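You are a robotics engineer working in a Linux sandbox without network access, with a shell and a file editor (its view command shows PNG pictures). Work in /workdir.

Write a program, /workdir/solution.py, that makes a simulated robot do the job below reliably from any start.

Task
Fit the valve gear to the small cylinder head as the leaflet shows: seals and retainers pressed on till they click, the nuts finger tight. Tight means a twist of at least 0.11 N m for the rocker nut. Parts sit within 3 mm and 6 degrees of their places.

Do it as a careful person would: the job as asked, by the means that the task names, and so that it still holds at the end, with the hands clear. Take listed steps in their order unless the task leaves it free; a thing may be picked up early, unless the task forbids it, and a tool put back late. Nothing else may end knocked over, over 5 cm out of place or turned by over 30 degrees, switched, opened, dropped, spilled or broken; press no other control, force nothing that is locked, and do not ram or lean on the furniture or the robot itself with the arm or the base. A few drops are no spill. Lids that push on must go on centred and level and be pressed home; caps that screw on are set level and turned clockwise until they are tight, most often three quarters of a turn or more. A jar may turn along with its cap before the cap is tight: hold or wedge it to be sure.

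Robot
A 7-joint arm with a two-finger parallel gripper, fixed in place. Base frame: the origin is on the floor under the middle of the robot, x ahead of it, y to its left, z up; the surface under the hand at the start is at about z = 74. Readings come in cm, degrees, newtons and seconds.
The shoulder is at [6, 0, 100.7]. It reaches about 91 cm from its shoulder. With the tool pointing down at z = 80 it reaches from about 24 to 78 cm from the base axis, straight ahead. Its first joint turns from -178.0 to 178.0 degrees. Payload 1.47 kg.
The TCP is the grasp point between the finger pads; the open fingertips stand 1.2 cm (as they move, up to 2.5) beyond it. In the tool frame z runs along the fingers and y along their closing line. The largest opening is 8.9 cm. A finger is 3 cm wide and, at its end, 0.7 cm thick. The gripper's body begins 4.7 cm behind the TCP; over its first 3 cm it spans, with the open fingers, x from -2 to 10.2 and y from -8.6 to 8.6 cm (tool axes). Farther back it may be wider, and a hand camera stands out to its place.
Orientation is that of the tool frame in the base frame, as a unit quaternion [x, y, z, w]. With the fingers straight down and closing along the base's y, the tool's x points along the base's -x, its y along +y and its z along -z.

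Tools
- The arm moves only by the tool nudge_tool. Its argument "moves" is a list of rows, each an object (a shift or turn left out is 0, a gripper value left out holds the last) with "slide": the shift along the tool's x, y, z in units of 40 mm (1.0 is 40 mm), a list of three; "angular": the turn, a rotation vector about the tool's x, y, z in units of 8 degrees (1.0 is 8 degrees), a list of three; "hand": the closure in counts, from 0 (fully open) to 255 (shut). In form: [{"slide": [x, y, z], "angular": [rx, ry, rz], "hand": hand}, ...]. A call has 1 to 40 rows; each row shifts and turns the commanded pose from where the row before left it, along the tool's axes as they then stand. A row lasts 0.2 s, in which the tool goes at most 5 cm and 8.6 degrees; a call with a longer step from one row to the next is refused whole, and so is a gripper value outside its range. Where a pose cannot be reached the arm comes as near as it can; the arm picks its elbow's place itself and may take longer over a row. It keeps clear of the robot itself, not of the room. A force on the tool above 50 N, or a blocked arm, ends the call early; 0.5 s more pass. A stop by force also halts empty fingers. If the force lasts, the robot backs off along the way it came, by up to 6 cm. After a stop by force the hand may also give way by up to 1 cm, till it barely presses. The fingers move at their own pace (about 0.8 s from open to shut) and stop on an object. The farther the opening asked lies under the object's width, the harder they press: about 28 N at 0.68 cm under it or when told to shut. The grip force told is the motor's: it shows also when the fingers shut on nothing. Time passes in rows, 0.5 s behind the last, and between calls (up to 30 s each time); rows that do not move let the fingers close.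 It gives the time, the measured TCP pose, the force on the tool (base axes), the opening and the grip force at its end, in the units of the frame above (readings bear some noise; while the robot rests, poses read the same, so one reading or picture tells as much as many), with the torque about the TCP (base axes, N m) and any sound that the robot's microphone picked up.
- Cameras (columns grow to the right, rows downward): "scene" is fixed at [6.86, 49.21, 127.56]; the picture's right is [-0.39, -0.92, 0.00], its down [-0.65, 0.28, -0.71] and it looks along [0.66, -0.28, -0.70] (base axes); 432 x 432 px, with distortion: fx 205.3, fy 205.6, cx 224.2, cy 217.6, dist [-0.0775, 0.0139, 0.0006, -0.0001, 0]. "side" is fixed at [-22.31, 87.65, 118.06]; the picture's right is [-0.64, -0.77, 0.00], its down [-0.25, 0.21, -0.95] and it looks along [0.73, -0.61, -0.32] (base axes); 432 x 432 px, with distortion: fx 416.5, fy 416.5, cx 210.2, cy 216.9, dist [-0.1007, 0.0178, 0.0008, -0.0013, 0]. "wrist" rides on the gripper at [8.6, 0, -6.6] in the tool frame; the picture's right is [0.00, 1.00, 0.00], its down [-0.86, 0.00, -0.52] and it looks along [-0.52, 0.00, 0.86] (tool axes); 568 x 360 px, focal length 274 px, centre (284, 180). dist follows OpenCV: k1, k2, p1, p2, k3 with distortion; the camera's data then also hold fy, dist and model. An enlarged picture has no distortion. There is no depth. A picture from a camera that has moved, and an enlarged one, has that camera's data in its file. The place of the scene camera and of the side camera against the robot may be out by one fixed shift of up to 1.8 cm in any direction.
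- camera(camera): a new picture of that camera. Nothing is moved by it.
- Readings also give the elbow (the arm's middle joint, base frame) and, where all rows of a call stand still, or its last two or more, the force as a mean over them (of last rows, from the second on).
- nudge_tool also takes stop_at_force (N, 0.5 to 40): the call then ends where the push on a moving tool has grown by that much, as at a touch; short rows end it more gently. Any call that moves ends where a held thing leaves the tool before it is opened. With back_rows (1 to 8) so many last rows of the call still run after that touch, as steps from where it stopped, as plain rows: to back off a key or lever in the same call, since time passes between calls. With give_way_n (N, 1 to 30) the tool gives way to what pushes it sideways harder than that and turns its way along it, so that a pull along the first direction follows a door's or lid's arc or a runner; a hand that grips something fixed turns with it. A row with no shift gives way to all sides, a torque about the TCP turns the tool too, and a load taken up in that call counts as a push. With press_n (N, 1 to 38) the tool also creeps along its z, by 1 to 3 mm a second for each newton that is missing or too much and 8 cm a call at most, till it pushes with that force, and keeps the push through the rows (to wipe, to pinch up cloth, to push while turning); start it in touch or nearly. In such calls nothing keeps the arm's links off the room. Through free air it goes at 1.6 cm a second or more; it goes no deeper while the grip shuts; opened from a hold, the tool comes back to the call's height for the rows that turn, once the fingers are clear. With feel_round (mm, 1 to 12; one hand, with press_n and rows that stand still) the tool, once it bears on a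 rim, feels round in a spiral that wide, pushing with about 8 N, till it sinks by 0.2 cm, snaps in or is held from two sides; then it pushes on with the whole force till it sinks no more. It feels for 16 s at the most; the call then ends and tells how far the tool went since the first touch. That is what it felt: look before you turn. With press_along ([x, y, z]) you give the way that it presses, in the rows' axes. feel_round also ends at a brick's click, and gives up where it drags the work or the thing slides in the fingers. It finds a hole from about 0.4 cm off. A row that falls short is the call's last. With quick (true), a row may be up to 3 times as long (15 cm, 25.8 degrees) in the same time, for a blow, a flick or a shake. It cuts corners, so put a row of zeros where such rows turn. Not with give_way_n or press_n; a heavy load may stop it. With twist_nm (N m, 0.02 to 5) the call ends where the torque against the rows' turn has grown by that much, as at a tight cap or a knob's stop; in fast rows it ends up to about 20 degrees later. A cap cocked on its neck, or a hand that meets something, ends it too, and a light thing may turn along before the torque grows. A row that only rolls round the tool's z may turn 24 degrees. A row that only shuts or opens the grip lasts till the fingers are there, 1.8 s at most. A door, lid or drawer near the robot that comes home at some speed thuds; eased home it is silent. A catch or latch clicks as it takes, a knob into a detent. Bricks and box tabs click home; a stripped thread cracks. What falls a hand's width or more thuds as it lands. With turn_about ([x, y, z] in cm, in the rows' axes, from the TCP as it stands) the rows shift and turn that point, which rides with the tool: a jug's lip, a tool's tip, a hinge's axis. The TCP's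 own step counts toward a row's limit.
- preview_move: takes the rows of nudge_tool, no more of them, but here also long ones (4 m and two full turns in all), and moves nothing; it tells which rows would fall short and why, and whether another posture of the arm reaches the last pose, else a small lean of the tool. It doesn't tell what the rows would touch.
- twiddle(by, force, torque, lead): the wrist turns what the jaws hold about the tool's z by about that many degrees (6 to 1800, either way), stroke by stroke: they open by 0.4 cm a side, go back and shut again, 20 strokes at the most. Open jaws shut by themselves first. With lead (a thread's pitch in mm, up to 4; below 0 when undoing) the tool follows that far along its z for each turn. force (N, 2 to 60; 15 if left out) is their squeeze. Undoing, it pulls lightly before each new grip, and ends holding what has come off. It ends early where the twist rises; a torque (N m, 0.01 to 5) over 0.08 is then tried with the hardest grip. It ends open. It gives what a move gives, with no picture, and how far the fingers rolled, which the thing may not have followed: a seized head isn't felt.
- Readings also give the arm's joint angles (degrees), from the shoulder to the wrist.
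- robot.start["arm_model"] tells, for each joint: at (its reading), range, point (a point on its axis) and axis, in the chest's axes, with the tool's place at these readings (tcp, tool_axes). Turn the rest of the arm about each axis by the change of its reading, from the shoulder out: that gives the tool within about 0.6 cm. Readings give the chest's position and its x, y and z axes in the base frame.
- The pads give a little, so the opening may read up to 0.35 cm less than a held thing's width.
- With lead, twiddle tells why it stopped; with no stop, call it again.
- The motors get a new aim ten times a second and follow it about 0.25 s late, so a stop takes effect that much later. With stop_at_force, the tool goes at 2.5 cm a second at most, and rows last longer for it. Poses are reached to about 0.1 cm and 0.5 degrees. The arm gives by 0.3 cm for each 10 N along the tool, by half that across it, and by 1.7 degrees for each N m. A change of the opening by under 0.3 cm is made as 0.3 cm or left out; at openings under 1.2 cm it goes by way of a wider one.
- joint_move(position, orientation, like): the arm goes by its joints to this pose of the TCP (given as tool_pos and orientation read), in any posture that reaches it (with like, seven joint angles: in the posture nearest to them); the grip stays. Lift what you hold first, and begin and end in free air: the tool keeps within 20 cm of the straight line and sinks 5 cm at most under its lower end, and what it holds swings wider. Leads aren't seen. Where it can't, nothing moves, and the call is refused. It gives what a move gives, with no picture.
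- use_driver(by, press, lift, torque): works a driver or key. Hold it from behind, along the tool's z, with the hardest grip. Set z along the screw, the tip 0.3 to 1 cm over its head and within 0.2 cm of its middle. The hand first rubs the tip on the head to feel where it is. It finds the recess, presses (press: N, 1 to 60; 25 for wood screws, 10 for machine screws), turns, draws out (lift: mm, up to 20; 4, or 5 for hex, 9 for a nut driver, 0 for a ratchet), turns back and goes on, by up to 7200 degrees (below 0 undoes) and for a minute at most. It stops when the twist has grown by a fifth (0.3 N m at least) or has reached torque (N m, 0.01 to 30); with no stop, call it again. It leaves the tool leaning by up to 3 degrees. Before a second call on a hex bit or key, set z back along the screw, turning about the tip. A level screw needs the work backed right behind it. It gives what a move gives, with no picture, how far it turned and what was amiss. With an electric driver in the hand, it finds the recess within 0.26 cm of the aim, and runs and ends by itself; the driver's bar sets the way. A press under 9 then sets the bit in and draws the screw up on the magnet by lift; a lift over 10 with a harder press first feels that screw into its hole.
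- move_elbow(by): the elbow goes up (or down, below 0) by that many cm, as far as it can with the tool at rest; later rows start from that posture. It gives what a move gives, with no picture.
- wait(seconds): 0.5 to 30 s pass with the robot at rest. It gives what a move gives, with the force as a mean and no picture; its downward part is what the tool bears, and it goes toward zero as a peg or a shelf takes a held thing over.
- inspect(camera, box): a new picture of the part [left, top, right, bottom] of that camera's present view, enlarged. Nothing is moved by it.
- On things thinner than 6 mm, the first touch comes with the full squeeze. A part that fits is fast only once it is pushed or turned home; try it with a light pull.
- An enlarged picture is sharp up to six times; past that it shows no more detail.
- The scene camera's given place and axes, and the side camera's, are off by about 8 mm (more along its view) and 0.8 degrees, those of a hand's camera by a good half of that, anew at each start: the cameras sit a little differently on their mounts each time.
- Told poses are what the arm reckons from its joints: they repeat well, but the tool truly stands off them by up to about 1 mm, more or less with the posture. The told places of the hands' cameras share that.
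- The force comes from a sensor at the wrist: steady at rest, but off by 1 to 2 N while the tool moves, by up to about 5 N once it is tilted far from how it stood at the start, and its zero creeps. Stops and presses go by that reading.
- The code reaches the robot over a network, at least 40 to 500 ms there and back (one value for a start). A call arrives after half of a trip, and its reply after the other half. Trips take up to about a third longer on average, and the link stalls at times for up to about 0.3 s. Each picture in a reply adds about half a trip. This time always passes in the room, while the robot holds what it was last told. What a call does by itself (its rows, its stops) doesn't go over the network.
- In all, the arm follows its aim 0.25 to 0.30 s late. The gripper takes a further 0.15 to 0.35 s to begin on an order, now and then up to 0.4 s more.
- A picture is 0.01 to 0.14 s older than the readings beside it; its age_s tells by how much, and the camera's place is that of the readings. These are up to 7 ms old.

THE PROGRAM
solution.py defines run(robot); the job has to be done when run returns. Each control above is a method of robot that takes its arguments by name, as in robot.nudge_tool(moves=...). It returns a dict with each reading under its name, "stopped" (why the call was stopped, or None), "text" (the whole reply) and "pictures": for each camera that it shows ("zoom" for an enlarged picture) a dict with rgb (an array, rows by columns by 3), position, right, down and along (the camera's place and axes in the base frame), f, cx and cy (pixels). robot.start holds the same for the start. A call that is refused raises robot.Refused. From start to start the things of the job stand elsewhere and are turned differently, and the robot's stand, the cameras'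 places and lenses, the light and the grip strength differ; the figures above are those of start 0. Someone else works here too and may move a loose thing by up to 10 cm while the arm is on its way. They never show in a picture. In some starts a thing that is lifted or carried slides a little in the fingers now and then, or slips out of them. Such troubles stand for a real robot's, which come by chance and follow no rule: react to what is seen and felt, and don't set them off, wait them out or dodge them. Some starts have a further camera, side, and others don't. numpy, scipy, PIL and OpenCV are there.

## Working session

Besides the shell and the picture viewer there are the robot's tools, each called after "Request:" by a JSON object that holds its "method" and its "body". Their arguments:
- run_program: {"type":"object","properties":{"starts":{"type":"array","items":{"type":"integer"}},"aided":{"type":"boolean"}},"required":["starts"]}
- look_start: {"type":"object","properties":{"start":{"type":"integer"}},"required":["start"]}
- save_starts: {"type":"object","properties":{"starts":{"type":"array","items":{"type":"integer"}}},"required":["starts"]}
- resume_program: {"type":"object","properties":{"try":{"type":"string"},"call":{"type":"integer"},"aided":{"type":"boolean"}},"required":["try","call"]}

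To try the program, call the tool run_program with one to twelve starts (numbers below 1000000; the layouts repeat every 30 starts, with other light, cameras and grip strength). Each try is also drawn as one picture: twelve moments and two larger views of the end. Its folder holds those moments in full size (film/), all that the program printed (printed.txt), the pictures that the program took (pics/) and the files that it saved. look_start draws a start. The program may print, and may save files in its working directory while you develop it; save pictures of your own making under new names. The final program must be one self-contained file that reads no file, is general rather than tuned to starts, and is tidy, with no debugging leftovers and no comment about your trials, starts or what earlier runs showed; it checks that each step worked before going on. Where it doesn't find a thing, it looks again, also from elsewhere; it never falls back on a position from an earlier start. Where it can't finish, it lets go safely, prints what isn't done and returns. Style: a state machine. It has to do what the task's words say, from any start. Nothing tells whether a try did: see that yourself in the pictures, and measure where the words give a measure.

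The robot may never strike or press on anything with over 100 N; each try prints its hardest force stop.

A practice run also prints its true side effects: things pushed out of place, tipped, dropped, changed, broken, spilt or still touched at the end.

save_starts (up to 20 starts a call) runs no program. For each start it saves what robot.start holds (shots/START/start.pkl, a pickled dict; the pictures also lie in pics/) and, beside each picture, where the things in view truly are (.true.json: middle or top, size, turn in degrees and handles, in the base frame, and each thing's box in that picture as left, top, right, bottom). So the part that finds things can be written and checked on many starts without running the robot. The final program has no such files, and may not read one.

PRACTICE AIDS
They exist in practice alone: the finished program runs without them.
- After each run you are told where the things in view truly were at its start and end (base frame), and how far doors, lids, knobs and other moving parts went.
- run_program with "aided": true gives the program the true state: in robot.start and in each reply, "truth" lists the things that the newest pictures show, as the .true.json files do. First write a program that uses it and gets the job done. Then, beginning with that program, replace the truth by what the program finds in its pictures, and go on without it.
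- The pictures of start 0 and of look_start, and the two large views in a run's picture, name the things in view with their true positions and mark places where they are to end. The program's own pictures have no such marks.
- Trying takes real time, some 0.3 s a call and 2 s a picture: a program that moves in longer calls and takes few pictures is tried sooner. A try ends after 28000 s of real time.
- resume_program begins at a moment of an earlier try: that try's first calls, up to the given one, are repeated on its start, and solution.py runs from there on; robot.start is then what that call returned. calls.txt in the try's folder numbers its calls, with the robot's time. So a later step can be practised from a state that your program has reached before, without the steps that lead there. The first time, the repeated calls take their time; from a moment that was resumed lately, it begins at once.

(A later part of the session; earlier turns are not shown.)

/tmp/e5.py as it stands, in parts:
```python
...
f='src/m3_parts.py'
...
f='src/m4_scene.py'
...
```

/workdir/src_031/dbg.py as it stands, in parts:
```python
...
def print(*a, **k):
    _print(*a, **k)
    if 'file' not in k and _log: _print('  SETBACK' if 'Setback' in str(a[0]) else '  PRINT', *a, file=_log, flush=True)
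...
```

Request:
{"method": "run_program", "body": {"starts": [180,185,186,187,191,195,196,201,202,203,206,209]}}

```text
start 180: the program ran to its end; ended at 1974 s after 964 calls; force stops 0; side effects: none; picture: runs/031_start180/film.png
truly, at the start (base frame, cm): checking spring middle [45.9, 65.3, 76.2], turned 179.0 degrees; rocker arm middle [40.7, -17.3, 75.6], turned -63.0 degrees; checking spring middle [59.3, 45.5, 76.2], turned 45.0 degrees; rocker arm middle [59.6, -6.0, 74.8], turned 48.0 degrees; checking spring middle [34.4, 30.5, 76.2], turned 127.0 degrees; rocker arm middle [37.5, 11.8, 74.8], turned -8.0 degrees; checking spring middle [40.4, 31.5, 76.2], turned 177.0 degrees; rocker arm middle [37.9, -8.7, 75.6], turned 17.0 degrees; stem seal middle [31.7, 51.6, 74.7], turned -170.0 degrees; spring retainer middle [45.0, 56.1, 75.8], turned -90.0 degrees; rocker nut middle [47.1, -24.1, 74.8], turned -164.0 degrees; stem seal middle [60.6, 60.9, 74.7], turned -39.0 degrees; spring retainer middle [45.0, 50.7, 75.8], turned -90.0 degrees; rocker nut middle [67.9, -19.4, 74.8], turned 107.0 degrees; stem seal middle [62.4, 35.9, 74.7], turned 154.0 degrees; spring retainer middle [45.0, 45.3, 75.8], turned -90.0 degrees
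truly, at the end (base frame, cm): checking spring middle [47.4, 22.9, 82.8], turned 109.0 degrees; rocker arm middle [50.6, 28.8, 86.6], turned -90.0 degrees; checking spring middle [47.5, 28.7, 82.8], turned 0.0 degrees; rocker arm middle [50.6, 22.9, 86.6], turned -90.0 degrees; checking spring middle [47.4, 17.1, 82.8], turned 82.0 degrees; rocker arm middle [50.6, 11.3, 86.6], turned -90.0 degrees; checking spring middle [47.4, 11.3, 82.8], turned 162.0 degrees; rocker arm middle [50.6, 17.1, 86.6], turned -90.0 degrees; stem seal middle [47.4, 28.7, 82.3], turned 123.0 degrees; spring retainer middle [47.4, 28.7, 85.1], turned -150.0 degrees; rocker nut middle [51.2, 22.9, 88.4], turned -110.0 degrees; stem seal middle [47.4, 22.9, 82.3], turned -7.0 degrees; spring retainer middle [47.4, 22.9, 85.1], turned -136.0 degrees; rocker nut middle [51.2, 17.1, 88.4], turned -104.0 degrees; stem seal middle [47.4, 17.1, 82.3], turned 124.0 degrees; spring retainer middle [47.4, 17.1, 85.1], turned -134.0 degrees
Setback: the rocker arm has slipped.
Setback: the nut has slipped.
The valve gear is fitted.

start 185: the program ran to its end; ended at 1872 s after 843 calls; force stops 0; side effects: none; picture: runs/031_start185/film.png
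truly, at the start (base frame, cm): checking spring middle [42.8, 9.2, 76.2], turned 128.0 degrees; rocker arm middle [44.0, -44.1, 74.8], turned -174.0 degrees; checking spring middle [69.6, 23.3, 76.2], turned 137.0 degrees; rocker arm middle [40.6, -14.1, 75.6], turned 102.0 degrees; checking spring middle [58.3, 55.4, 76.2], turned 112.0 degrees; rocker arm middle [67.4, -28.6, 74.8], turned 120.0 degrees; checking spring middle [44.9, 35.7, 77.0], turned -67.0 degrees; rocker arm middle [51.3, -26.6, 75.6], turned -81.0 degrees; stem seal middle [37.3, 42.9, 74.7], turned -111.0 degrees; spring retainer middle [50.0, 41.1, 75.8], turned -90.0 degrees; rocker nut middle [64.5, -7.5, 74.8], turned -80.0 degrees; stem seal middle [37.9, 29.6, 74.7], turned 149.0 degrees; spring retainer middle [50.0, 35.7, 75.8], turned -90.0 degrees; rocker nut middle [44.9, 14.2, 74.8], turned 122.0 degrees; stem seal middle [54.9, 39.1, 75.5], turned -162.0 degrees; spring retainer middle [50.0, 30.3, 75.8], turned -90.0 degrees
truly, at the end (base frame, cm): checking spring middle [52.4, -3.7, 82.8], turned 83.0 degrees; rocker arm middle [55.6, 13.7, 86.6], turned -90.0 degrees; checking spring middle [52.4, 2.1, 82.8], turned 106.0 degrees; rocker arm middle [55.6, -3.7, 86.6], turned -90.0 degrees; checking spring middle [52.4, 7.9, 82.8], turned 75.0 degrees; rocker arm middle [55.6, 7.9, 86.6], turned -90.0 degrees; checking spring middle [52.4, 13.7, 82.8], turned -111.0 degrees; rocker arm middle [55.6, 2.1, 86.6], turned -90.0 degrees; stem seal middle [52.4, -3.7, 82.3], turned -129.0 degrees; spring retainer middle [52.4, 13.7, 85.1], turned -135.0 degrees; rocker nut middle [56.2, 2.1, 88.4], turned 70.0 degrees; stem seal middle [52.4, 2.1, 82.3], turned 148.0 degrees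; spring retainer middle [52.4, 7.9, 85.1], turned -150.0 degrees; rocker nut middle [56.2, -3.7, 88.4], turned 71.0 degrees; stem seal middle [52.4, 7.9, 82.3], turned -174.0 degrees; spring retainer middle [52.4, 2.1, 85.1], turned -150.0 degrees
The valve gear is fitted.

start 186: the program ran to its end; ended at 1812 s after 795 calls; force stops 0; side effects: none; picture: runs/031_start186/film.png
truly, at the start (base frame, cm): checking spring middle [31.6, 56.5, 76.2], turned 123.0 degrees; rocker arm middle [76.0, 19.3, 74.8], turned 61.0 degrees; checking spring middle [9.3, 49.6, 77.0], turned 141.0 degrees; rocker arm middle [65.8, -6.4, 74.8], turned 58.0 degrees; checking spring middle [14.4, 68.5, 76.2], turned -65.0 degrees; rocker arm middle [58.3, 12.0, 75.6], turned 154.0 degrees; checking spring middle [31.8, 21.7, 76.2], turned 42.0 degrees; rocker arm middle [61.8, 3.5, 75.6], turned -34.0 degrees; stem seal middle [1.8, 62.8, 74.7], turned 133.0 degrees; spring retainer middle [11.7, 55.1, 75.8], turned -40.0 degrees; rocker nut middle [70.6, -0.4, 74.8], turned 58.0 degrees; stem seal middle [14.5, 57.6, 75.5], turned 141.0 degrees; spring retainer middle [15.9, 51.7, 75.8], turned -40.0 degrees; rocker nut middle [45.3, 16.5, 74.8], turned -24.0 degrees; stem seal middle [25.6, 32.8, 74.7], turned 174.0 degrees; spring retainer middle [20.0, 48.2, 75.8], turned -40.0 degrees
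truly, at the end (base frame, cm): checking spring middle [38.6, 35.5, 82.8], turned 108.0 degrees; rocker arm middle [40.7, 37.8, 86.6], turned -45.0 degrees; checking spring middle [42.6, 31.4, 82.8], turned 94.0 degrees; rocker arm middle [36.7, 41.9, 86.6], turned -45.0 degrees; checking spring middle [34.4, 39.7, 82.8], turned -110.0 degrees; rocker arm middle [49.0, 29.6, 86.6], turned -45.0 degrees; checking spring middle [46.7, 27.3, 82.8], turned 42.0 degrees; rocker arm middle [44.9, 33.7, 86.6], turned -45.0 degrees; stem seal middle [34.4, 39.6, 82.3], turned 89.0 degrees; spring retainer middle [34.4, 39.6, 85.1], turned -84.0 degrees; rocker nut middle [37.1, 42.3, 88.4], turned 118.0 degrees; stem seal middle [38.5, 35.5, 82.3], turned 123.0 degrees; spring retainer middle [38.5, 35.5, 85.1], turned -100.0 degrees; rocker nut middle [45.3, 34.1, 88.4], turned 118.0 degrees; stem seal middle [42.6, 31.4, 82.3], turned -125.0 degrees; spring retainer middle [42.6, 31.4, 85.1], turned -38.0 degrees
The valve gear is fitted.

start 187: the program ran to its end; ended at 2074 s after 982 calls; force stops 0; side effects: none; picture: runs/031_start187/film.png
truly, at the start (base frame, cm): checking spring middle [38.2, 57.5, 76.2], turned -166.0 degrees; rocker arm middle [32.5, -4.7, 74.8], turned 135.0 degrees; checking spring middle [35.4, 19.3, 76.2], turned 118.0 degrees; rocker arm middle [61.1, -14.2, 74.8], turned -88.0 degrees; checking spring middle [49.9, 48.5, 77.0], turned 72.0 degrees; rocker arm middle [32.3, -28.0, 74.8], turned 151.0 degrees; checking spring middle [38.3, 3.4, 76.2], turned -148.0 degrees; rocker arm middle [51.5, -35.2, 74.8], turned 19.0 degrees; stem seal middle [51.5, 31.1, 75.5], turned -169.0 degrees; spring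 retainer middle [44.1, 46.9, 75.8], turned -86.0 degrees; rocker nut middle [47.8, -24.4, 75.6], turned -150.0 degrees; stem seal middle [64.7, 30.6, 74.7], turned -170.0 degrees; spring retainer middle [44.5, 41.6, 75.8], turned -86.0 degrees; rocker nut middle [36.9, 12.2, 74.8], turned -171.0 degrees; stem seal middle [31.4, 1.6, 74.7], turned -4.0 degrees; spring retainer middle [44.9, 36.2, 75.8], turned -86.0 degrees
truly, at the end (base frame, cm): checking spring middle [47.4, 12.9, 82.8], turned 134.0 degrees; rocker arm middle [50.6, 1.3, 86.6], turned -90.0 degrees; checking spring middle [47.4, 1.3, 82.8], turned 88.0 degrees; rocker arm middle [50.6, 7.1, 86.6], turned -90.0 degrees; checking spring middle [47.4, 18.7, 82.8], turned 27.0 degrees; rocker arm middle [50.6, 12.9, 86.6], turned -90.0 degrees; checking spring middle [47.4, 7.1, 82.8], turned -117.0 degrees; rocker arm middle [50.6, 18.7, 86.6], turned -90.0 degrees; stem seal middle [47.4, 1.3, 82.3], turned -87.0 degrees; spring retainer middle [47.4, 18.7, 85.1], turned -131.0 degrees; rocker nut middle [51.2, 12.9, 88.4], turned -109.0 degrees; stem seal middle [47.4, 12.9, 82.3], turned 163.0 degrees; spring retainer middle [47.4, 12.9, 85.1], turned -144.0 degrees; rocker nut middle [51.2, 1.3, 88.4], turned 70.0 degrees; stem seal middle [47.4, 7.1, 82.3], turned -106.0 degrees; spring retainer middle [47.4, 7.1, 85.1], turned -146.0 degrees
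Setback: the green seal has slipped.
The valve gear is fitted.

start 191: the program ran to its end; ended at 1847 s after 821 calls; force stops 0; side effects: none; picture: runs/031_start191/film.png
truly, at the start (base frame, cm): checking spring middle [47.8, 28.1, 76.2], turned -147.0 degrees; rocker arm middle [77.4, -34.0, 74.8], turned -74.0 degrees; checking spring middle [50.0, 17.0, 76.2], turned 6.0 degrees; rocker arm middle [52.8, -10.2, 74.8], turned -166.0 degrees; checking spring middle [67.6, 17.9, 77.0], turned 94.0 degrees; rocker arm middle [61.3, -34.6, 75.6], turned -108.0 degrees; checking spring middle [61.4, 28.6, 76.2], turned -23.0 degrees; rocker arm middle [44.9, -42.3, 74.8], turned 156.0 degrees; stem seal middle [48.0, -4.2, 74.7], turned -43.0 degrees; spring retainer middle [63.1, 19.7, 75.8], turned -91.0 degrees; rocker nut middle [51.0, -18.2, 74.8], turned 79.0 degrees; stem seal middle [48.3, -8.0, 74.7], turned -44.0 degrees; spring retainer middle [63.0, 14.3, 75.8], turned -91.0 degrees; rocker nut middle [46.9, -15.8, 74.8], turned -60.0 degrees; stem seal middle [48.6, -27.5, 74.7], turned 149.0 degrees; spring retainer middle [62.9, 8.9, 75.8], turned -91.0 degrees
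truly, at the end (base frame, cm): checking spring middle [62.4, -6.4, 82.8], turned -176.0 degrees; rocker arm middle [65.6, -12.1, 86.6], turned -90.0 degrees; checking spring middle [62.4, -17.9, 82.8], turned -9.0 degrees; rocker arm middle [65.6, -23.7, 86.6], turned -90.0 degrees; checking spring middle [62.5, -23.7, 82.8], turned 79.0 degrees; rocker arm middle [65.6, -17.9, 86.6], turned -90.0 degrees; checking spring middle [62.4, -12.1, 82.8], turned -52.0 degrees; rocker arm middle [65.6, -6.3, 86.6], turned -90.0 degrees; stem seal middle [62.4, -23.7, 82.3], turned 32.0 degrees; spring retainer middle [62.4, -6.3, 85.1], turned -106.0 degrees; rocker nut middle [66.2, -23.7, 88.4], turned 70.0 degrees; stem seal middle [62.4, -12.1, 82.3], turned -44.0 degrees; spring retainer middle [62.4, -12.1, 85.1], turned -92.0 degrees; rocker nut middle [66.2, -17.9, 88.4], turned 76.0 degrees; stem seal middle [62.4, -17.9, 82.3], turned 177.0 degrees; spring retainer middle [62.4, -17.9, 85.1], turned -92.0 degrees
The valve gear is fitted.

start 195: the program ran to its end; ended at 2205 s after 977 calls; force stops 0; side effects: none; picture: runs/031_start195/film.png
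truly, at the start (base frame, cm): checking spring middle [59.4, 32.4, 76.2], turned -173.0 degrees; rocker arm middle [51.8, 3.6, 75.2], turned 51.0 degrees; checking spring middle [54.7, 65.9, 76.2], turned -2.0 degrees; rocker arm middle [27.5, -8.8, 74.8], turned 171.0 degrees; checking spring middle [29.2, 19.2, 76.2], turned -109.0 degrees; rocker arm middle [54.4, -7.7, 74.8], turned -132.0 degrees; checking spring middle [50.0, 68.7, 76.2], turned -102.0 degrees; rocker arm middle [38.9, -9.5, 75.6], turned 12.0 degrees; stem seal middle [46.4, 46.0, 75.5], turned -42.0 degrees; spring retainer middle [37.8, 60.7, 75.8], turned -88.0 degrees; rocker nut middle [56.2, 21.8, 74.8], turned 140.0 degrees; stem seal middle [32.8, 37.5, 74.7], turned 120.0 degrees; spring retainer middle [38.0, 55.3, 75.8], turned -88.0 degrees; rocker nut middle [39.7, -20.6, 74.8], turned 96.0 degrees; stem seal middle [32.9, 67.1, 74.7], turned 130.0 degrees; spring retainer middle [38.2, 49.9, 75.8], turned -88.0 degrees
truly, at the end (base frame, cm): checking spring middle [42.5, 16.3, 82.8], turned 142.0 degrees; rocker arm middle [45.7, 16.3, 86.6], turned -90.0 degrees; checking spring middle [42.5, 27.9, 82.8], turned -15.0 degrees; rocker arm middle [45.6, 33.7, 86.6], turned -90.0 degrees; checking spring middle [42.5, 22.1, 82.8], turned -154.0 degrees; rocker arm middle [45.6, 27.9, 86.6], turned -90.0 degrees; checking spring middle [42.4, 33.7, 82.8], turned -114.0 degrees; rocker arm middle [45.7, 22.1, 86.6], turned -90.0 degrees; stem seal middle [42.5, 16.3, 82.3], turned -96.0 degrees; spring retainer middle [42.4, 33.7, 85.1], turned -148.0 degrees; rocker nut middle [46.3, 16.3, 88.4], turned -50.0 degrees; stem seal middle [42.4, 22.1, 82.3], turned -14.0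 degrees; spring retainer middle [42.4, 27.9, 85.1], turned -147.0 degrees; rocker nut middle [46.2, 27.9, 88.4], turned -42.0 degrees; spring retainer middle [42.4, 22.1, 85.1], turned -148.0 degrees; rocker nut middle [46.2, 33.7, 88.4], turned -49.0 degrees
Setback: the rocker arm has slipped.
The valve gear is fitted.

start 196: the program ran to its end; ended at 1871 s after 892 calls; force stops 0; side effects: none; picture: runs/031_start196/film.png
truly, at the start (base frame, cm): checking spring middle [64.8, 48.5, 76.2], turned 28.0 degrees; rocker arm middle [55.0, -22.8, 75.6], turned -165.0 degrees; checking spring middle [44.7, 11.3, 76.2], turned -106.0 degrees; rocker arm middle [68.9, -42.7, 74.8], turned 78.0 degrees; checking spring middle [46.4, -12.8, 76.2], turned 164.0 degrees; rocker arm middle [51.1, -33.1, 75.6], turned 159.0 degrees; checking spring middle [62.4, 30.1, 77.0], turned -18.0 degrees; rocker arm middle [54.1, -45.3, 74.8], turned -154.0 degrees; stem seal middle [42.7, 29.2, 74.7], turned 5.0 degrees; spring retainer middle [55.0, 36.1, 75.8], turned -90.0 degrees; rocker nut middle [47.8, -2.9, 74.8], turned -73.0 degrees; stem seal middle [41.6, 24.7, 74.7], turned -17.0 degrees; spring retainer middle [55.0, 30.7, 75.8], turned -90.0 degrees; rocker nut middle [42.6, -1.5, 74.8], turned 31.0 degrees; stem seal middle [53.7, 47.9, 74.7], turned -175.0 degrees; spring retainer middle [55.0, 25.3, 75.8], turned -90.0 degrees
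truly, at the end (base frame, cm): checking spring middle [57.4, 8.7, 82.8], turned -14.0 degrees; rocker arm middle [60.6, -8.7, 86.6], turned -90.0 degrees; checking spring middle [57.4, -8.7, 82.8], turned -121.0 degrees; rocker arm middle [60.6, 2.9, 86.6], turned -90.0 degrees; checking spring middle [57.4, -2.9, 82.8], turned 178.0 degrees; rocker arm middle [60.6, -2.9, 86.6], turned -90.0 degrees; checking spring middle [57.4, 2.9, 82.8], turned -44.0 degrees; rocker arm middle [60.6, 8.7, 86.6], turned -90.0 degrees; stem seal middle [57.3, -8.7, 82.3], turned -44.0 degrees; spring retainer middle [57.3, 8.7, 85.1], turned -133.0 degrees; rocker nut middle [61.1, -8.7, 88.4], turned 73.0 degrees; stem seal middle [57.3, -2.9, 82.3], turned -136.0 degrees; spring retainer middle [57.3, 2.9, 85.1], turned -150.0 degrees; rocker nut middle [61.1, 2.9, 88.4], turned 71.0 degrees; spring retainer middle [57.3, -2.9, 85.1], turned -136.0 degrees; rocker nut middle [61.2, 8.7, 88.4], turned -112.0 degrees
The valve gear is fitted.

start 201: the program ran to its end; ended at 1865 s after 869 calls; force stops 0; side effects: none; picture: runs/031_start201/film.png
truly, at the start (base frame, cm): checking spring middle [60.2, 32.5, 76.2], turned 124.0 degrees; rocker arm middle [69.4, -57.7, 74.8], turned 110.0 degrees; checking spring middle [44.1, 18.2, 76.2], turned 90.0 degrees; rocker arm middle [45.9, -24.1, 74.8], turned -44.0 degrees; checking spring middle [56.0, 27.8, 76.2], turned -91.0 degrees; rocker arm middle [54.2, -51.7, 75.6], turned -177.0 degrees; checking spring middle [75.9, 1.3, 76.2], turned -116.0 degrees; rocker arm middle [66.1, -35.5, 75.2], turned -27.0 degrees; stem seal middle [43.2, -6.1, 74.7], turned -146.0 degrees; spring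 retainer middle [55.0, 21.1, 75.8], turned -90.0 degrees; rocker nut middle [43.1, -33.0, 74.8], turned -80.0 degrees; stem seal middle [47.3, -14.4, 74.7], turned -35.0 degrees; spring retainer middle [55.0, 15.7, 75.8], turned -90.0 degrees; rocker nut middle [49.6, -33.6, 75.6], turned -62.0 degrees; stem seal middle [73.9, 19.2, 74.7], turned -48.0 degrees; spring retainer middle [55.0, 10.3, 75.8], turned -90.0 degrees
truly, at the end (base frame, cm): checking spring middle [57.3, -12.1, 82.8], turned 94.0 degrees; rocker arm middle [60.5, -6.3, 86.6], turned -91.0 degrees; checking spring middle [57.3, -17.9, 82.8], turned 59.0 degrees; rocker arm middle [60.4, -23.7, 86.6], turned -90.0 degrees; checking spring middle [57.4, -6.3, 82.8], turned -121.0 degrees; rocker arm middle [60.5, -12.1, 86.6], turned -90.0 degrees; checking spring middle [57.2, -23.7, 82.8], turned -116.0 degrees; rocker arm middle [60.5, -17.9, 86.6], turned -91.0 degrees; stem seal middle [57.3, -6.3, 82.3], turned -133.0 degrees; spring retainer middle [57.3, -6.3, 85.1], turned -121.0 degrees; rocker nut middle [61.1, -12.1, 88.4], turned -108.0 degrees; stem seal middle [57.2, -17.9, 82.3], turned -67.0 degrees; spring retainer middle [57.3, -12.1, 85.1], turned -91.0 degrees; rocker nut middle [61.0, -17.9, 88.4], turned -106.0 degrees; stem seal middle [57.3, -12.1, 82.3], turned -76.0 degrees; spring retainer middle [57.2, -17.9, 85.1], turned -91.0 degrees
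The valve gear is fitted.

start 202: the program ran to its end; ended at 3067 s after 1345 calls; force stops 0; side effects: none; picture: runs/031_start202/film.png
truly, at the start (base frame, cm): checking spring middle [31.4, 61.8, 76.2], turned -92.0 degrees; rocker arm middle [33.6, 30.3, 74.8], turned -165.0 degrees; checking spring middle [11.0, 49.1, 76.2], turned -80.0 degrees; rocker arm middle [72.4, 41.5, 74.8], turned -171.0 degrees; checking spring middle [28.5, 40.1, 76.2], turned -56.0 degrees; rocker arm middle [67.9, 2.4, 74.8], turned 34.0 degrees; checking spring middle [15.7, 44.2, 76.2], turned -133.0 degrees; rocker arm middle [76.6, 11.2, 74.8], turned 144.0 degrees; stem seal middle [30.9, 69.3, 74.7], turned 33.0 degrees; spring retainer middle [13.4, 64.4, 75.8], turned -45.0 degrees; rocker nut middle [62.9, 20.1, 75.6], turned -39.0 degrees; stem seal middle [23.1, 41.1, 74.7], turned -81.0 degrees; spring retainer middle [17.2, 60.6, 75.8], turned -45.0 degrees; rocker nut middle [57.6, 26.9, 75.6], turned 92.0 degrees; stem seal middle [20.2, 67.7, 75.5], turned 161.0 degrees; spring retainer middle [21.0, 56.8, 75.8], turned -45.0 degrees
truly, at the end (base frame, cm): checking spring middle [42.7, 38.6, 82.8], turned -122.0 degrees; rocker arm middle [49.0, 36.7, 86.6], turned -45.0 degrees; checking spring middle [34.5, 46.7, 82.8], turned -124.0 degrees; rocker arm middle [44.9, 40.8, 86.6], turned -46.0 degrees; checking spring middle [46.8, 34.5, 82.8], turned -86.0 degrees; rocker arm middle [40.8, 44.9, 86.6], turned -44.0 degrees; checking spring middle [38.6, 42.7, 82.8], turned -163.0 degrees; rocker arm middle [36.7, 49.0, 86.6], turned -45.0 degrees; stem seal middle [46.8, 34.4, 82.3], turned 2.0 degrees; spring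 retainer middle [34.4, 46.7, 85.1], turned -89.0 degrees; rocker nut middle [37.1, 49.4, 88.4], turned 54.0 degrees; stem seal middle [42.7, 38.5, 82.3], turned -64.0 degrees; spring retainer middle [38.6, 42.6, 85.1], turned -105.0 degrees; rocker nut middle [45.3, 41.2, 88.4], turned 120.0 degrees; stem seal middle [38.6, 42.6, 82.3], turned 135.0 degrees; spring retainer middle [46.8, 34.4, 85.1], turned -113.0 degrees
Setback: the green seal has slipped.
Setback: the retainer has slipped.
Setback: there is no way to the next place.
Setback: there is no way to the next place.
Setback: there is no way to the next place.
Setback: there is no way to the next place.
Setback: there is no way to the next place.
Setback: there is no way to the next place.
Setback: there is no way to the next place.
Setback: there is no way to the next place.
Setback: the retainer has slipped.
Setback: there is no way to the next place.
Setback: something is in the way above the post.
The valve gear is fitted.

start 203: the program ran to its end; ended at 1931 s after 820 calls; force stops 0; side effects: none; picture: runs/031_start203/film.png
truly, at the start (base frame, cm): checking spring middle [42.0, 50.4, 76.2], turned -137.0 degrees; rocker arm middle [40.0, -6.8, 74.8], turned 151.0 degrees; checking spring middle [36.4, 41.8, 75.3], turned -105.0 degrees; rocker arm middle [41.7, 9.0, 74.8], turned 49.0 degrees; checking spring middle [40.0, 16.2, 76.2], turned 94.0 degrees; rocker arm middle [63.4, -36.5, 74.8], turned 91.0 degrees; checking spring middle [35.6, 20.0, 76.2], turned -81.0 degrees; rocker arm middle [47.1, -40.2, 74.8], turned 102.0 degrees; stem seal middle [64.5, 36.3, 74.7], turned 98.0 degrees; spring retainer middle [50.0, 41.1, 75.8], turned -90.0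 degrees; rocker nut middle [62.1, -13.3, 74.8], turned -130.0 degrees; stem seal middle [36.3, 28.2, 74.7], turned 148.0 degrees; spring retainer middle [50.0, 35.7, 75.8], turned -90.0 degrees; rocker nut middle [45.4, -6.8, 74.8], turned -110.0 degrees; stem seal middle [68.7, 42.9, 74.7], turned -62.0 degrees; spring retainer middle [50.0, 30.3, 75.8], turned -90.0 degrees
truly, at the end (base frame, cm): checking spring middle [52.5, 13.7, 82.8], turned 163.0 degrees; rocker arm middle [55.6, 2.1, 86.6], turned -90.0 degrees; checking spring middle [52.4, 7.9, 82.8], turned -70.0 degrees; rocker arm middle [55.6, -3.7, 86.6], turned -90.0 degrees; checking spring middle [52.4, -3.7, 82.8], turned 78.0 degrees; rocker arm middle [55.6, 7.9, 86.6], turned -90.0 degrees; checking spring middle [52.4, 2.1, 82.8], turned -111.0 degrees; rocker arm middle [55.6, 13.7, 86.6], turned -90.0 degrees; spring retainer middle [52.4, 13.7, 85.1], turned -135.0 degrees; rocker nut middle [56.2, 2.1, 88.4], turned -49.0 degrees; spring retainer middle [52.4, 7.9, 85.1], turned -150.0 degrees; rocker nut middle [56.2, -3.7, 88.4], turned -50.0 degrees; spring retainer middle [52.4, 2.1, 85.1], turned -150.0 degrees; rocker nut middle [56.2, 13.7, 88.4], turned 71.0 degrees; stem seal middle [52.4, -3.7, 82.3], turned -121.0 degrees; spring retainer middle [52.4, -3.7, 85.1], turned -91.0 degrees
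The valve gear is fitted.

start 206: the program ran to its end; ended at 2239 s after 1116 calls; force stops 0; side effects: none; picture: runs/031_start206/film.png
truly, at the start (base frame, cm): checking spring middle [67.0, 49.6, 76.2], turned 14.0 degrees; rocker arm middle [43.5, -2.6, 74.8], turned 164.0 degrees; checking spring middle [39.2, 29.9, 76.2], turned -122.0 degrees; rocker arm middle [39.0, -17.0, 74.8], turned -124.0 degrees; checking spring middle [34.9, 17.2, 76.2], turned -104.0 degrees; rocker arm middle [38.0, -32.3, 74.8], turned 50.0 degrees; checking spring middle [48.0, 52.6, 76.2], turned 61.0 degrees; rocker arm middle [50.9, -14.2, 75.6], turned 151.0 degrees; stem seal middle [44.0, 16.2, 74.7], turned 49.0 degrees; spring retainer middle [50.0, 41.1, 75.8], turned -90.0 degrees; rocker nut middle [61.6, -12.9, 75.6], turned 19.0 degrees; stem seal middle [41.0, 8.6, 74.7], turned 171.0 degrees; spring retainer middle [50.0, 35.7, 75.8], turned -90.0 degrees; rocker nut middle [48.0, -43.1, 74.8], turned 109.0 degrees; stem seal middle [59.4, 20.6, 74.7], turned -71.0 degrees; spring retainer middle [50.0, 30.3, 75.8], turned -90.0 degrees
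truly, at the end (base frame, cm): checking spring middle [52.4, 2.1, 82.8], turned -37.0 degrees; rocker arm middle [55.6, -3.7, 86.6], turned -90.0 degrees; checking spring middle [52.4, -3.7, 82.8], turned -165.0 degrees; rocker arm middle [55.6, 7.9, 86.6], turned -90.0 degrees; checking spring middle [52.4, 13.7, 82.8], turned 149.0 degrees; rocker arm middle [55.6, 13.7, 86.6], turned -90.0 degrees; checking spring middle [52.5, 7.9, 82.8], turned 15.0 degrees; rocker arm middle [55.6, 2.1, 86.6], turned -90.0 degrees; stem seal middle [52.4, -3.7, 82.3], turned 34.0 degrees; spring retainer middle [52.4, 13.7, 85.1], turned -135.0 degrees; rocker nut middle [56.2, -3.7, 88.4], turned -47.0 degrees; stem seal middle [52.4, 2.1, 82.3], turned 159.0 degrees; spring retainer middle [52.4, 7.9, 85.1], turned -150.0 degrees; rocker nut middle [56.2, 13.7, 88.4], turned 12.0 degrees; spring retainer middle [52.4, 2.1, 85.1], turned -151.0 degrees; rocker nut middle [56.2, 7.9, 88.4], turned -170.0 degrees
Setback: there is no way to the next place.
The valve gear is fitted.

start 209: the program ran to its end; ended at 2005 s after 918 calls; force stops 0; side effects: none; picture: runs/031_start209/film.png
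truly, at the start (base frame, cm): checking spring middle [36.8, 44.3, 77.0], turned -116.0 degrees; rocker arm middle [80.1, -19.3, 74.8], turned -163.0 degrees; checking spring middle [19.0, 35.1, 76.2], turned -171.0 degrees; rocker arm middle [84.6, -7.6, 75.3], turned -133.0 degrees; checking spring middle [26.2, 57.4, 76.2], turned -159.0 degrees; rocker arm middle [59.3, -6.4, 74.8], turned -110.0 degrees; checking spring middle [55.6, 6.3, 76.2], turned -149.0 degrees; rocker arm middle [71.5, -9.1, 75.6], turned -172.0 degrees; stem seal middle [29.0, 61.5, 74.7], turned 132.0 degrees; spring retainer middle [27.5, 43.2, 75.8], turned -45.0 degrees; rocker nut middle [90.3, -0.6, 74.8], turned -5.0 degrees; stem seal middle [19.2, 47.1, 74.7], turned 179.0 degrees; spring retainer middle [31.3, 39.4, 75.8], turned -45.0 degrees; rocker nut middle [36.3, 18.9, 74.8], turned 10.0 degrees; stem seal middle [38.2, 38.9, 75.5], turned -58.0 degrees; spring retainer middle [35.2, 35.6, 75.8], turned -45.0 degrees
truly, at the end (base frame, cm): checking spring middle [56.8, 17.3, 82.8], turned -127.0 degrees; rocker arm middle [50.8, 27.7, 86.6], turned -45.0 degrees; checking spring middle [52.7, 21.3, 82.8], turned 159.0 degrees; rocker arm middle [54.9, 23.6, 86.6], turned -45.0 degrees; checking spring middle [48.6, 25.5, 82.8], turned 171.0 degrees; rocker arm middle [63.2, 15.5, 86.6], turned -45.0 degrees; checking spring middle [60.9, 13.1, 82.8], turned -120.0 degrees; rocker arm middle [59.0, 19.5, 86.6], turned -45.0 degrees; spring retainer middle [48.5, 25.5, 85.1], turned -60.0 degrees; rocker nut middle [51.2, 28.2, 88.4], turned 118.0 degrees; stem seal middle [52.6, 21.4, 82.3], turned 150.0 degrees; spring retainer middle [52.6, 21.4, 85.1], turned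 -46.0 degrees; rocker nut middle [63.5, 15.9, 88.4], turned 121.0 degrees; spring retainer middle [56.8, 17.3, 85.1], turned -45.0 degrees; rocker nut middle [59.4, 20.0, 88.4], turned 119.0 degrees; stem seal middle [60.9, 13.2, 82.3], turned -29.0 degrees
Setback: the rocker arm has slipped.
The valve gear is fitted.
```

```bash
cd /workdir && ls runs/031_start202/film runs/031_start202/pics | head -30 && python3 - <<'P'
import glob,cv2,numpy as np,re
ims=[]
for d in sorted(glob.glob('/workdir/runs/031_*')):
    fs=sorted(glob.glob(d+'/pics/*.png'),key=lambda f:int(re.findall(r'(\d+)_',f.split('/')[-1])[0]))
    row=[cv2.resize(cv2.imread(f),(284,180)) for f in (fs[-3],fs[-1])]
    im=np.hstack(row); cv2.putText(im,d[-3:],(4,18),0,.6,(255,255,255),2); ims.append(im)
cv2.imwrite('/workdir/v/end31.png',np.vstack([np.hstack(ims[i:i+3]) for i in range(0,12,3)]))
P
```

```text
runs/031_start202/film:
00_0s.png
01_68s.png
02_153s.png
03_244s.png
04_467s.png
05_712s.png
06_977s.png
07_1337s.png
08_1829s.png
09_2245s.png
10_2678s.png
11_3067s.png

runs/031_start202/pics:
000_scene.json
000_scene.png
000_side.json
000_side.png
000_wrist.json
000_wrist.png
005_wrist.json
005_wrist.png
007_zoom.json
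007_zoom.png
011_wrist.json
011_wrist.png
013_zoom.json
013_zoom.png
016_zoom.json
```

View /workdir/v/end31.png

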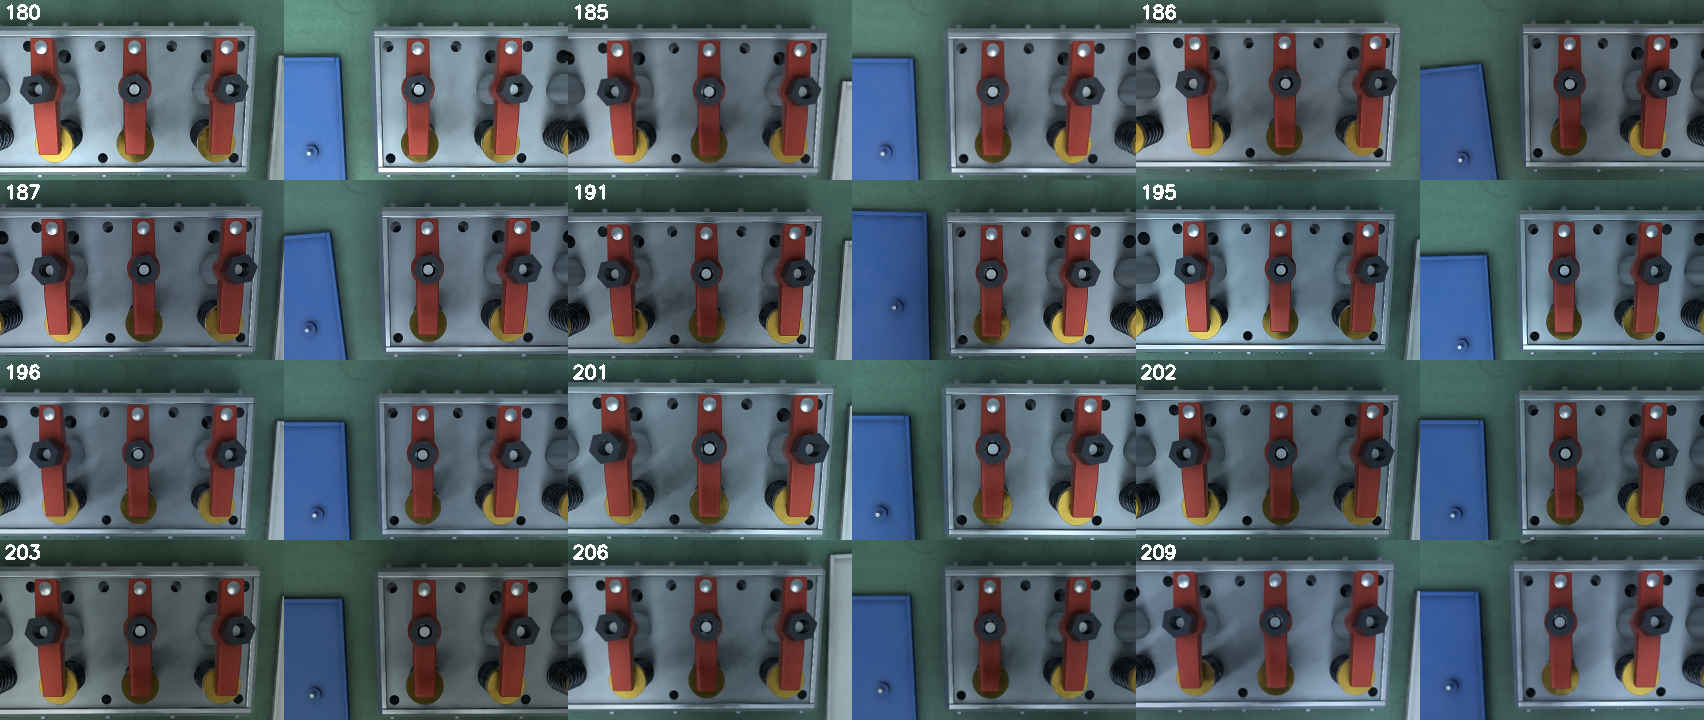

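View /workdir/runs/031_start202/film.png

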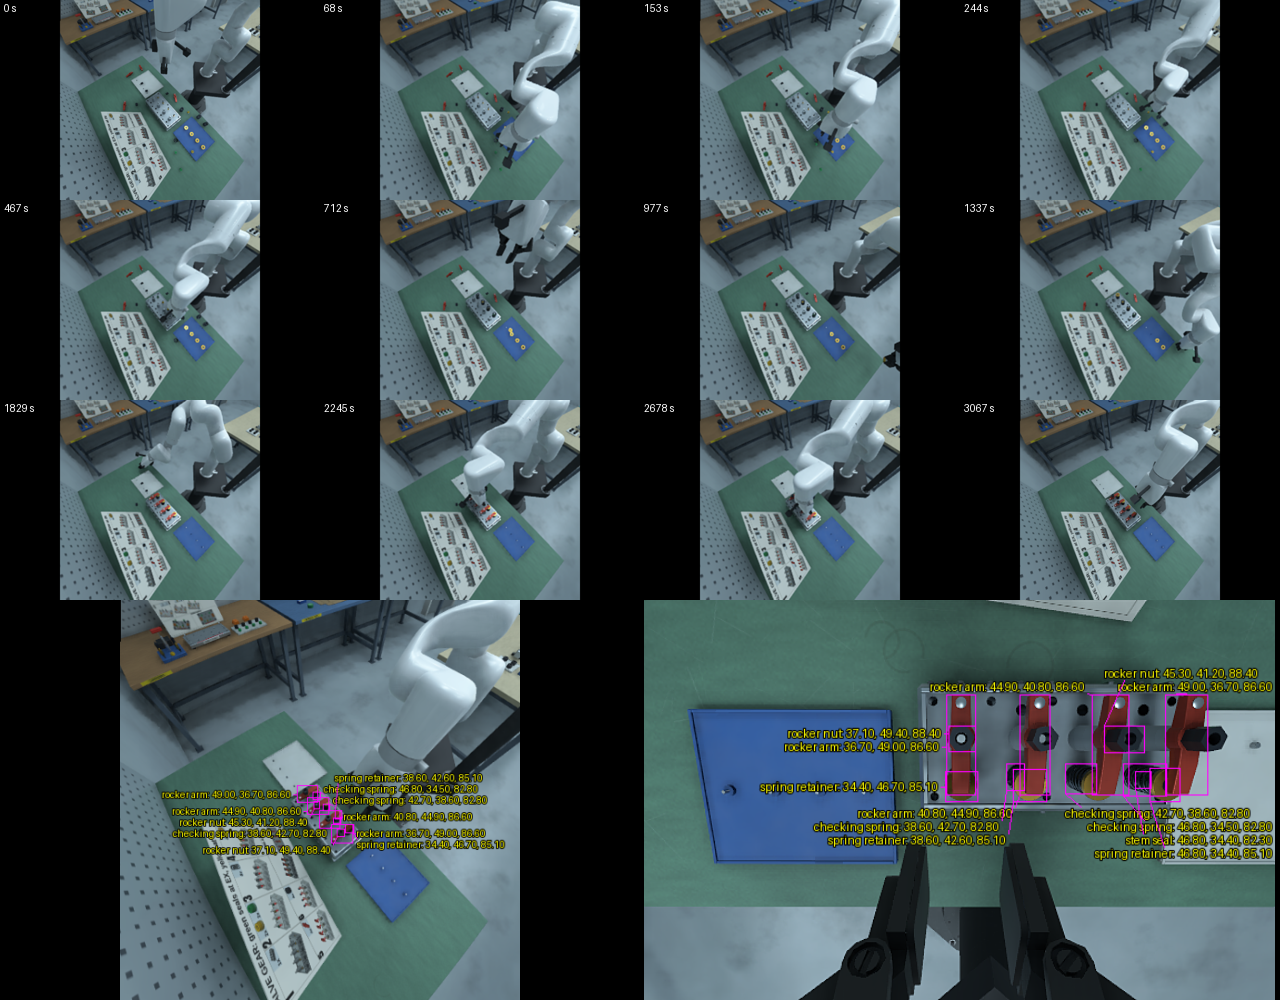

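```bash
cd /workdir && cut -d' ' -f4- runs/031_start202/calls.txt | sort | uniq -c; python3 - <<'P'
import json,glob,re,numpy as np
for run in ('202','206'):
    L=[l.split() for l in open(f'/workdir/runs/031_start{run}/calls.txt')]
    s=''; last=0
    for l in L:
        n,t,name=int(l[0]),float(l[1]),l[3]
        if t-last>9 and name!='twiddle': s+=f'[{n}:{t-last:.0f}s]'
        s+={'nudge_tool':'n','joint_move':'J','wait':'.','camera':'C','inspect':'I','twiddle':'T'}.get(name,name)
        if n%50==0: s+=f' <{n} t{t:.0f}>\n'
        last=t
    print(s)
P
cat runs/031_start202/pics/007_zoom.json
```

```text
     46 camera
    165 inspect
    242 joint_move
    576 nudge_tool
     18 twiddle
    280 wait
nJ.C.IJ.C.I.IJ.C.I.IJ.C.I.IJ.CJ.CJ.CJ.CJ.InJnnnn.n <50 t84>
n.JJ.C.I.IJ.C.I.IJ.C.I.IJ.C.I.IJ.C.I.IJ.CJ.IJ.IJ.I <100 t154>
nJ.InnnnJ.InnnJ.InJ.InnnnJJJn.C.Innnn.nnnnnnn.J.In <150 t242>
J.InnnnJn.C.Innnn.nnnnnnn.J.InJ.InnnnJ.InnnJ.InJ.I <200 t330>
nnnnJn.C.Innnn.nnn.nnnnnnn.J.InJnnnnJ.InnnJ.InJ.In <250 t426>
nnnJn.C.Innnn.nnnnnnn.J.InJ.InnnnJJn.Cnnnn.nnnnnn. <300 t521>
J.InJ.InnnnJJn.Cnnnn.nnnnnn.J.InJ.InnnnJn.Cnnnn.nn <350 t611>
nnnn.J.InJ.InnnnJn.Cnnnn.nnnnnn.J.InJ.InnnnJ.nn.J. <400 t702>
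C.I.IJ.C.I.IJ.C.I.IJ.CJ.InJnnnnJJ.n.J.InnnJ.InJnnn <450 t791>
nJJ.n.JJ.InnnJJJ.InJJJnnnnJJ.n.J.InnnJ.InJnnnnJ.n. <500 t896>
J.InnnJ.InJnnnnJ.n.J.InnnJ.InJnnnnJ.n.J.InnnJ.InJn <550 t1004>
nnnJJJ.n.J.InnnJ.InJnnnnJ.n.JJJJ.InnnJ.InJnnnnJJJJ <600 t1113>
.InnnJ.IJ.IJ.InJ.InnnnJ.nn.J.C.I.IJ.C.I.IJ.C.I.IJ. <650 t1188>
C.I.IJ.C.I.IJ.CJ.IJ.IJ.InJ.InnnnJJJn.C.Innnn.nnnnn <700 t1267>
nn.J.InJ.InnnnJJ.InnnJ.InJnnnnJ.InnnJ.InJ.InnnnJJJ <750 t1361>
n.C.Innnn.nnnnnnn.J.InJ.InnnnJJJn.C.Innnn.nnnnnnn. <800 t1445>
J.InJ.InnnnJn.C.Innnn.nnn.nnnnnnn.J.InJ.InnnnJJn.C <850 t1532>
.Innnn.nnnnnn.J.IJ.InJnnnnJ.InnnJ.InJ.InnnnJJJn.C. <900 t1620>
Innnn.nnnnnn.J.InJnnnnnJ.IJ.InJ.InnnnJJJn.C.Innnn. <950 t1702>
nnnnnn.J.IJ.InJ.InnnnJJJn.C.Innnn.nnnnnn.J.IJ.InJn <1000 t1784>
nnn.n.J.InnnJ.InJnnnnJJ.InnnJ.InJ.InnnnJn.C.InJ.In <1050 t1885>
nnJ.InJ.InnnnJn.C.InnTTTTn.nnnnnn.J.InJnnnnJ.InnnJ <1100 t2132>
.InJnnnnJ.InnnJ.InJ.InnnnJJJn.C.InnTTTTn.nnnnnn.J. <1150 t2376>
InJnnnnJJJ.InnnJ.InJ.InnnnJJJn.nn.nnnnnn.nTTnnnJJ. <1200 t2535>
InnnJ.InJ.InnnnJJJn.C.InnTTTTn.nnnnnn.J.InJnnnnJJ. <1250 t2783>
InnnJ.InJ.InnnnJJJn.C.InJJ.InnnJ.InJ.InnnnJJJn.C.I <1300 t2870>
nnTTTTn.nnnnnn.J.IJ.IJ.IJ.I
nJ.C.IJ.C.I.IJ.C.I.IJ.C.I.IJ.CJ.CJ.CJ.CJ.InJ.Innnn <50 t65>
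JJn.C.Innnn.nnnnnnn.J.InJ.InnnnJn.C.Inn[90:18s]nn.nnn.nnnn <100 t157>
nnn.J.InJnnnnJJJJ.InnnJ.InJ.InnnnJJJn.C.Innnn.nnn. <150 t234>
nnnnnnn.JJ.InJJ.InnnnnJ.IJ.InJ.InnnnJn.C.Innnn.nnn <200 t313>
.nnnnnnn.J.IJ.IJ.InJ.IJ.IJ.InJ.InnnnJJn.Cnnnn.nnnn <250 t384>
nn.J.InJnnnnJ.InnnJ.InJ.InnnnJJn.Cnnnn.nnnnnn.J.In <300 t462>
J.InnnnJn.Cnnnn.nnnnnn.J.IJ.IJ.IJ.IJ.IJ.IJ.IJ.IJ.I <350 t528>
J.IJ.IJ.IJ.C.I.IJ.C.I.IJ.C.I.IJ.CJ.IJ.IJ.IJ.IJ.IJ. <400 t582>
IJ.C.I.IJ.C.I.IJ.C.I.IJ.C.I.IJ.C.I.IJ.CJ.IJ.IJ.IJ. <450 t632>
IJ.InJ.IJ.IJ.IJ.IJ.IJ.IJ.InJ.IJ.IJ.IJ.IJ.InJ.IJ.IJ <500 t686>
.IJ.IJ.InJ.IJ.IJ.IJ.IJ.InJ.IJ.IJ.InJ.InnnnJn.Cnnnn <550 t750>
.nnnnnn.J.InJ.InnnnJJJn.C.Inn[580:18s]nn.nnn.nnnnnnn.J.InJ. <600 t835>
InnnnJJJn.C.Inn[616:17s]nn.nnn.nnnnnnn.J.InJ.InnnnJJJn.C.In <650 t919>
nnn.nnnnnnn.J.InJ.InnnnJn.C.Inn[682:18s]nn.nnn.nnnnnnn.J.In <700 t1007>
JJnnnnJJJ.InnnJ.InJ.InnnnJn.C.Innnn.nnnnnn.J.IJ.In <750 t1081>
J.InnnnJ.InnnJ.InJ.InnnnJJJn.C.Innnn.nnnnnn.J.IJ.I <800 t1150>
nJ.InnnnJJn.C.Innnn.nnnnnn.J.IJ.InJ.InnnnJ.InnnJ.I <850 t1222>
nJ.InnnnJJJn.C.Innnn.nnnnnn.J.IJ.InJnnnn.n.J.InnnJ <900 t1299>
.InJnnnnJ.InnnJ.InJ.InnnnJJJn.C.InnTTTTn.nnnnnn.J. <950 t1533>
InJnnnnJ.InnnJ.InJ.InnnnJJJn.C.InnTTTTn.nnnnnn.J.I <1000 t1768>
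nJnnnnJJ.InnnJ.InJ.InnnnJJJn.C.InnTTTTn.nnnnnn.J.I <1050 t2000>
nJnnnnJ.InnnJ.InJ.InnnnJJJn.C.InnTTTTn.nnnnnn.J.IJ <1100 t2233>
.IJ.IJ.I
{"position": [41.63, 27.31, 132.2], "right": [0.6085, -0.7936, 0.0006], "down": [-0.7916, -0.6068, 0.0717], "along": [-0.0566, -0.0441, -0.9974], "f": 651.0, "cx": 428.7, "cy": 351.5, "age_s": 0.025}
```

```bash
cd /workdir && cat > mp.py <<'P'
# mp.py run a b [cols] : montage of pics from calls a..b
import glob,cv2,numpy as np,re,sys
run,a,b=sys.argv[1],int(sys.argv[2]),int(sys.argv[3]); cols=int(sys.argv[4]) if len(sys.argv)>4 else 6
fs=[(int(re.findall(r'(\d+)_',f.split('/')[-1])[0]),f) for f in glob.glob(f'/workdir/runs/{run}/pics/*.png')]
w=1700//cols; ims=[]
for n,f in sorted(fs):
    if a<=n<=b:
        im=cv2.resize(cv2.imread(f),(w,w*360//568),interpolation=cv2.INTER_AREA); cv2.putText(im,str(n),(4,18),0,.6,(255,255,255),2); ims.append(im)
while len(ims)%cols: ims.append(ims[0]*0)
cv2.imwrite(f'/workdir/v/mp_{run[-3:]}.png',np.vstack([np.hstack(ims[i:i+cols]) for i in range(0,len(ims),cols)]))
P
python3 mp.py 031_start202 420 640; python3 mp.py 031_start206 325 545 8
```

```text
(no output)
```

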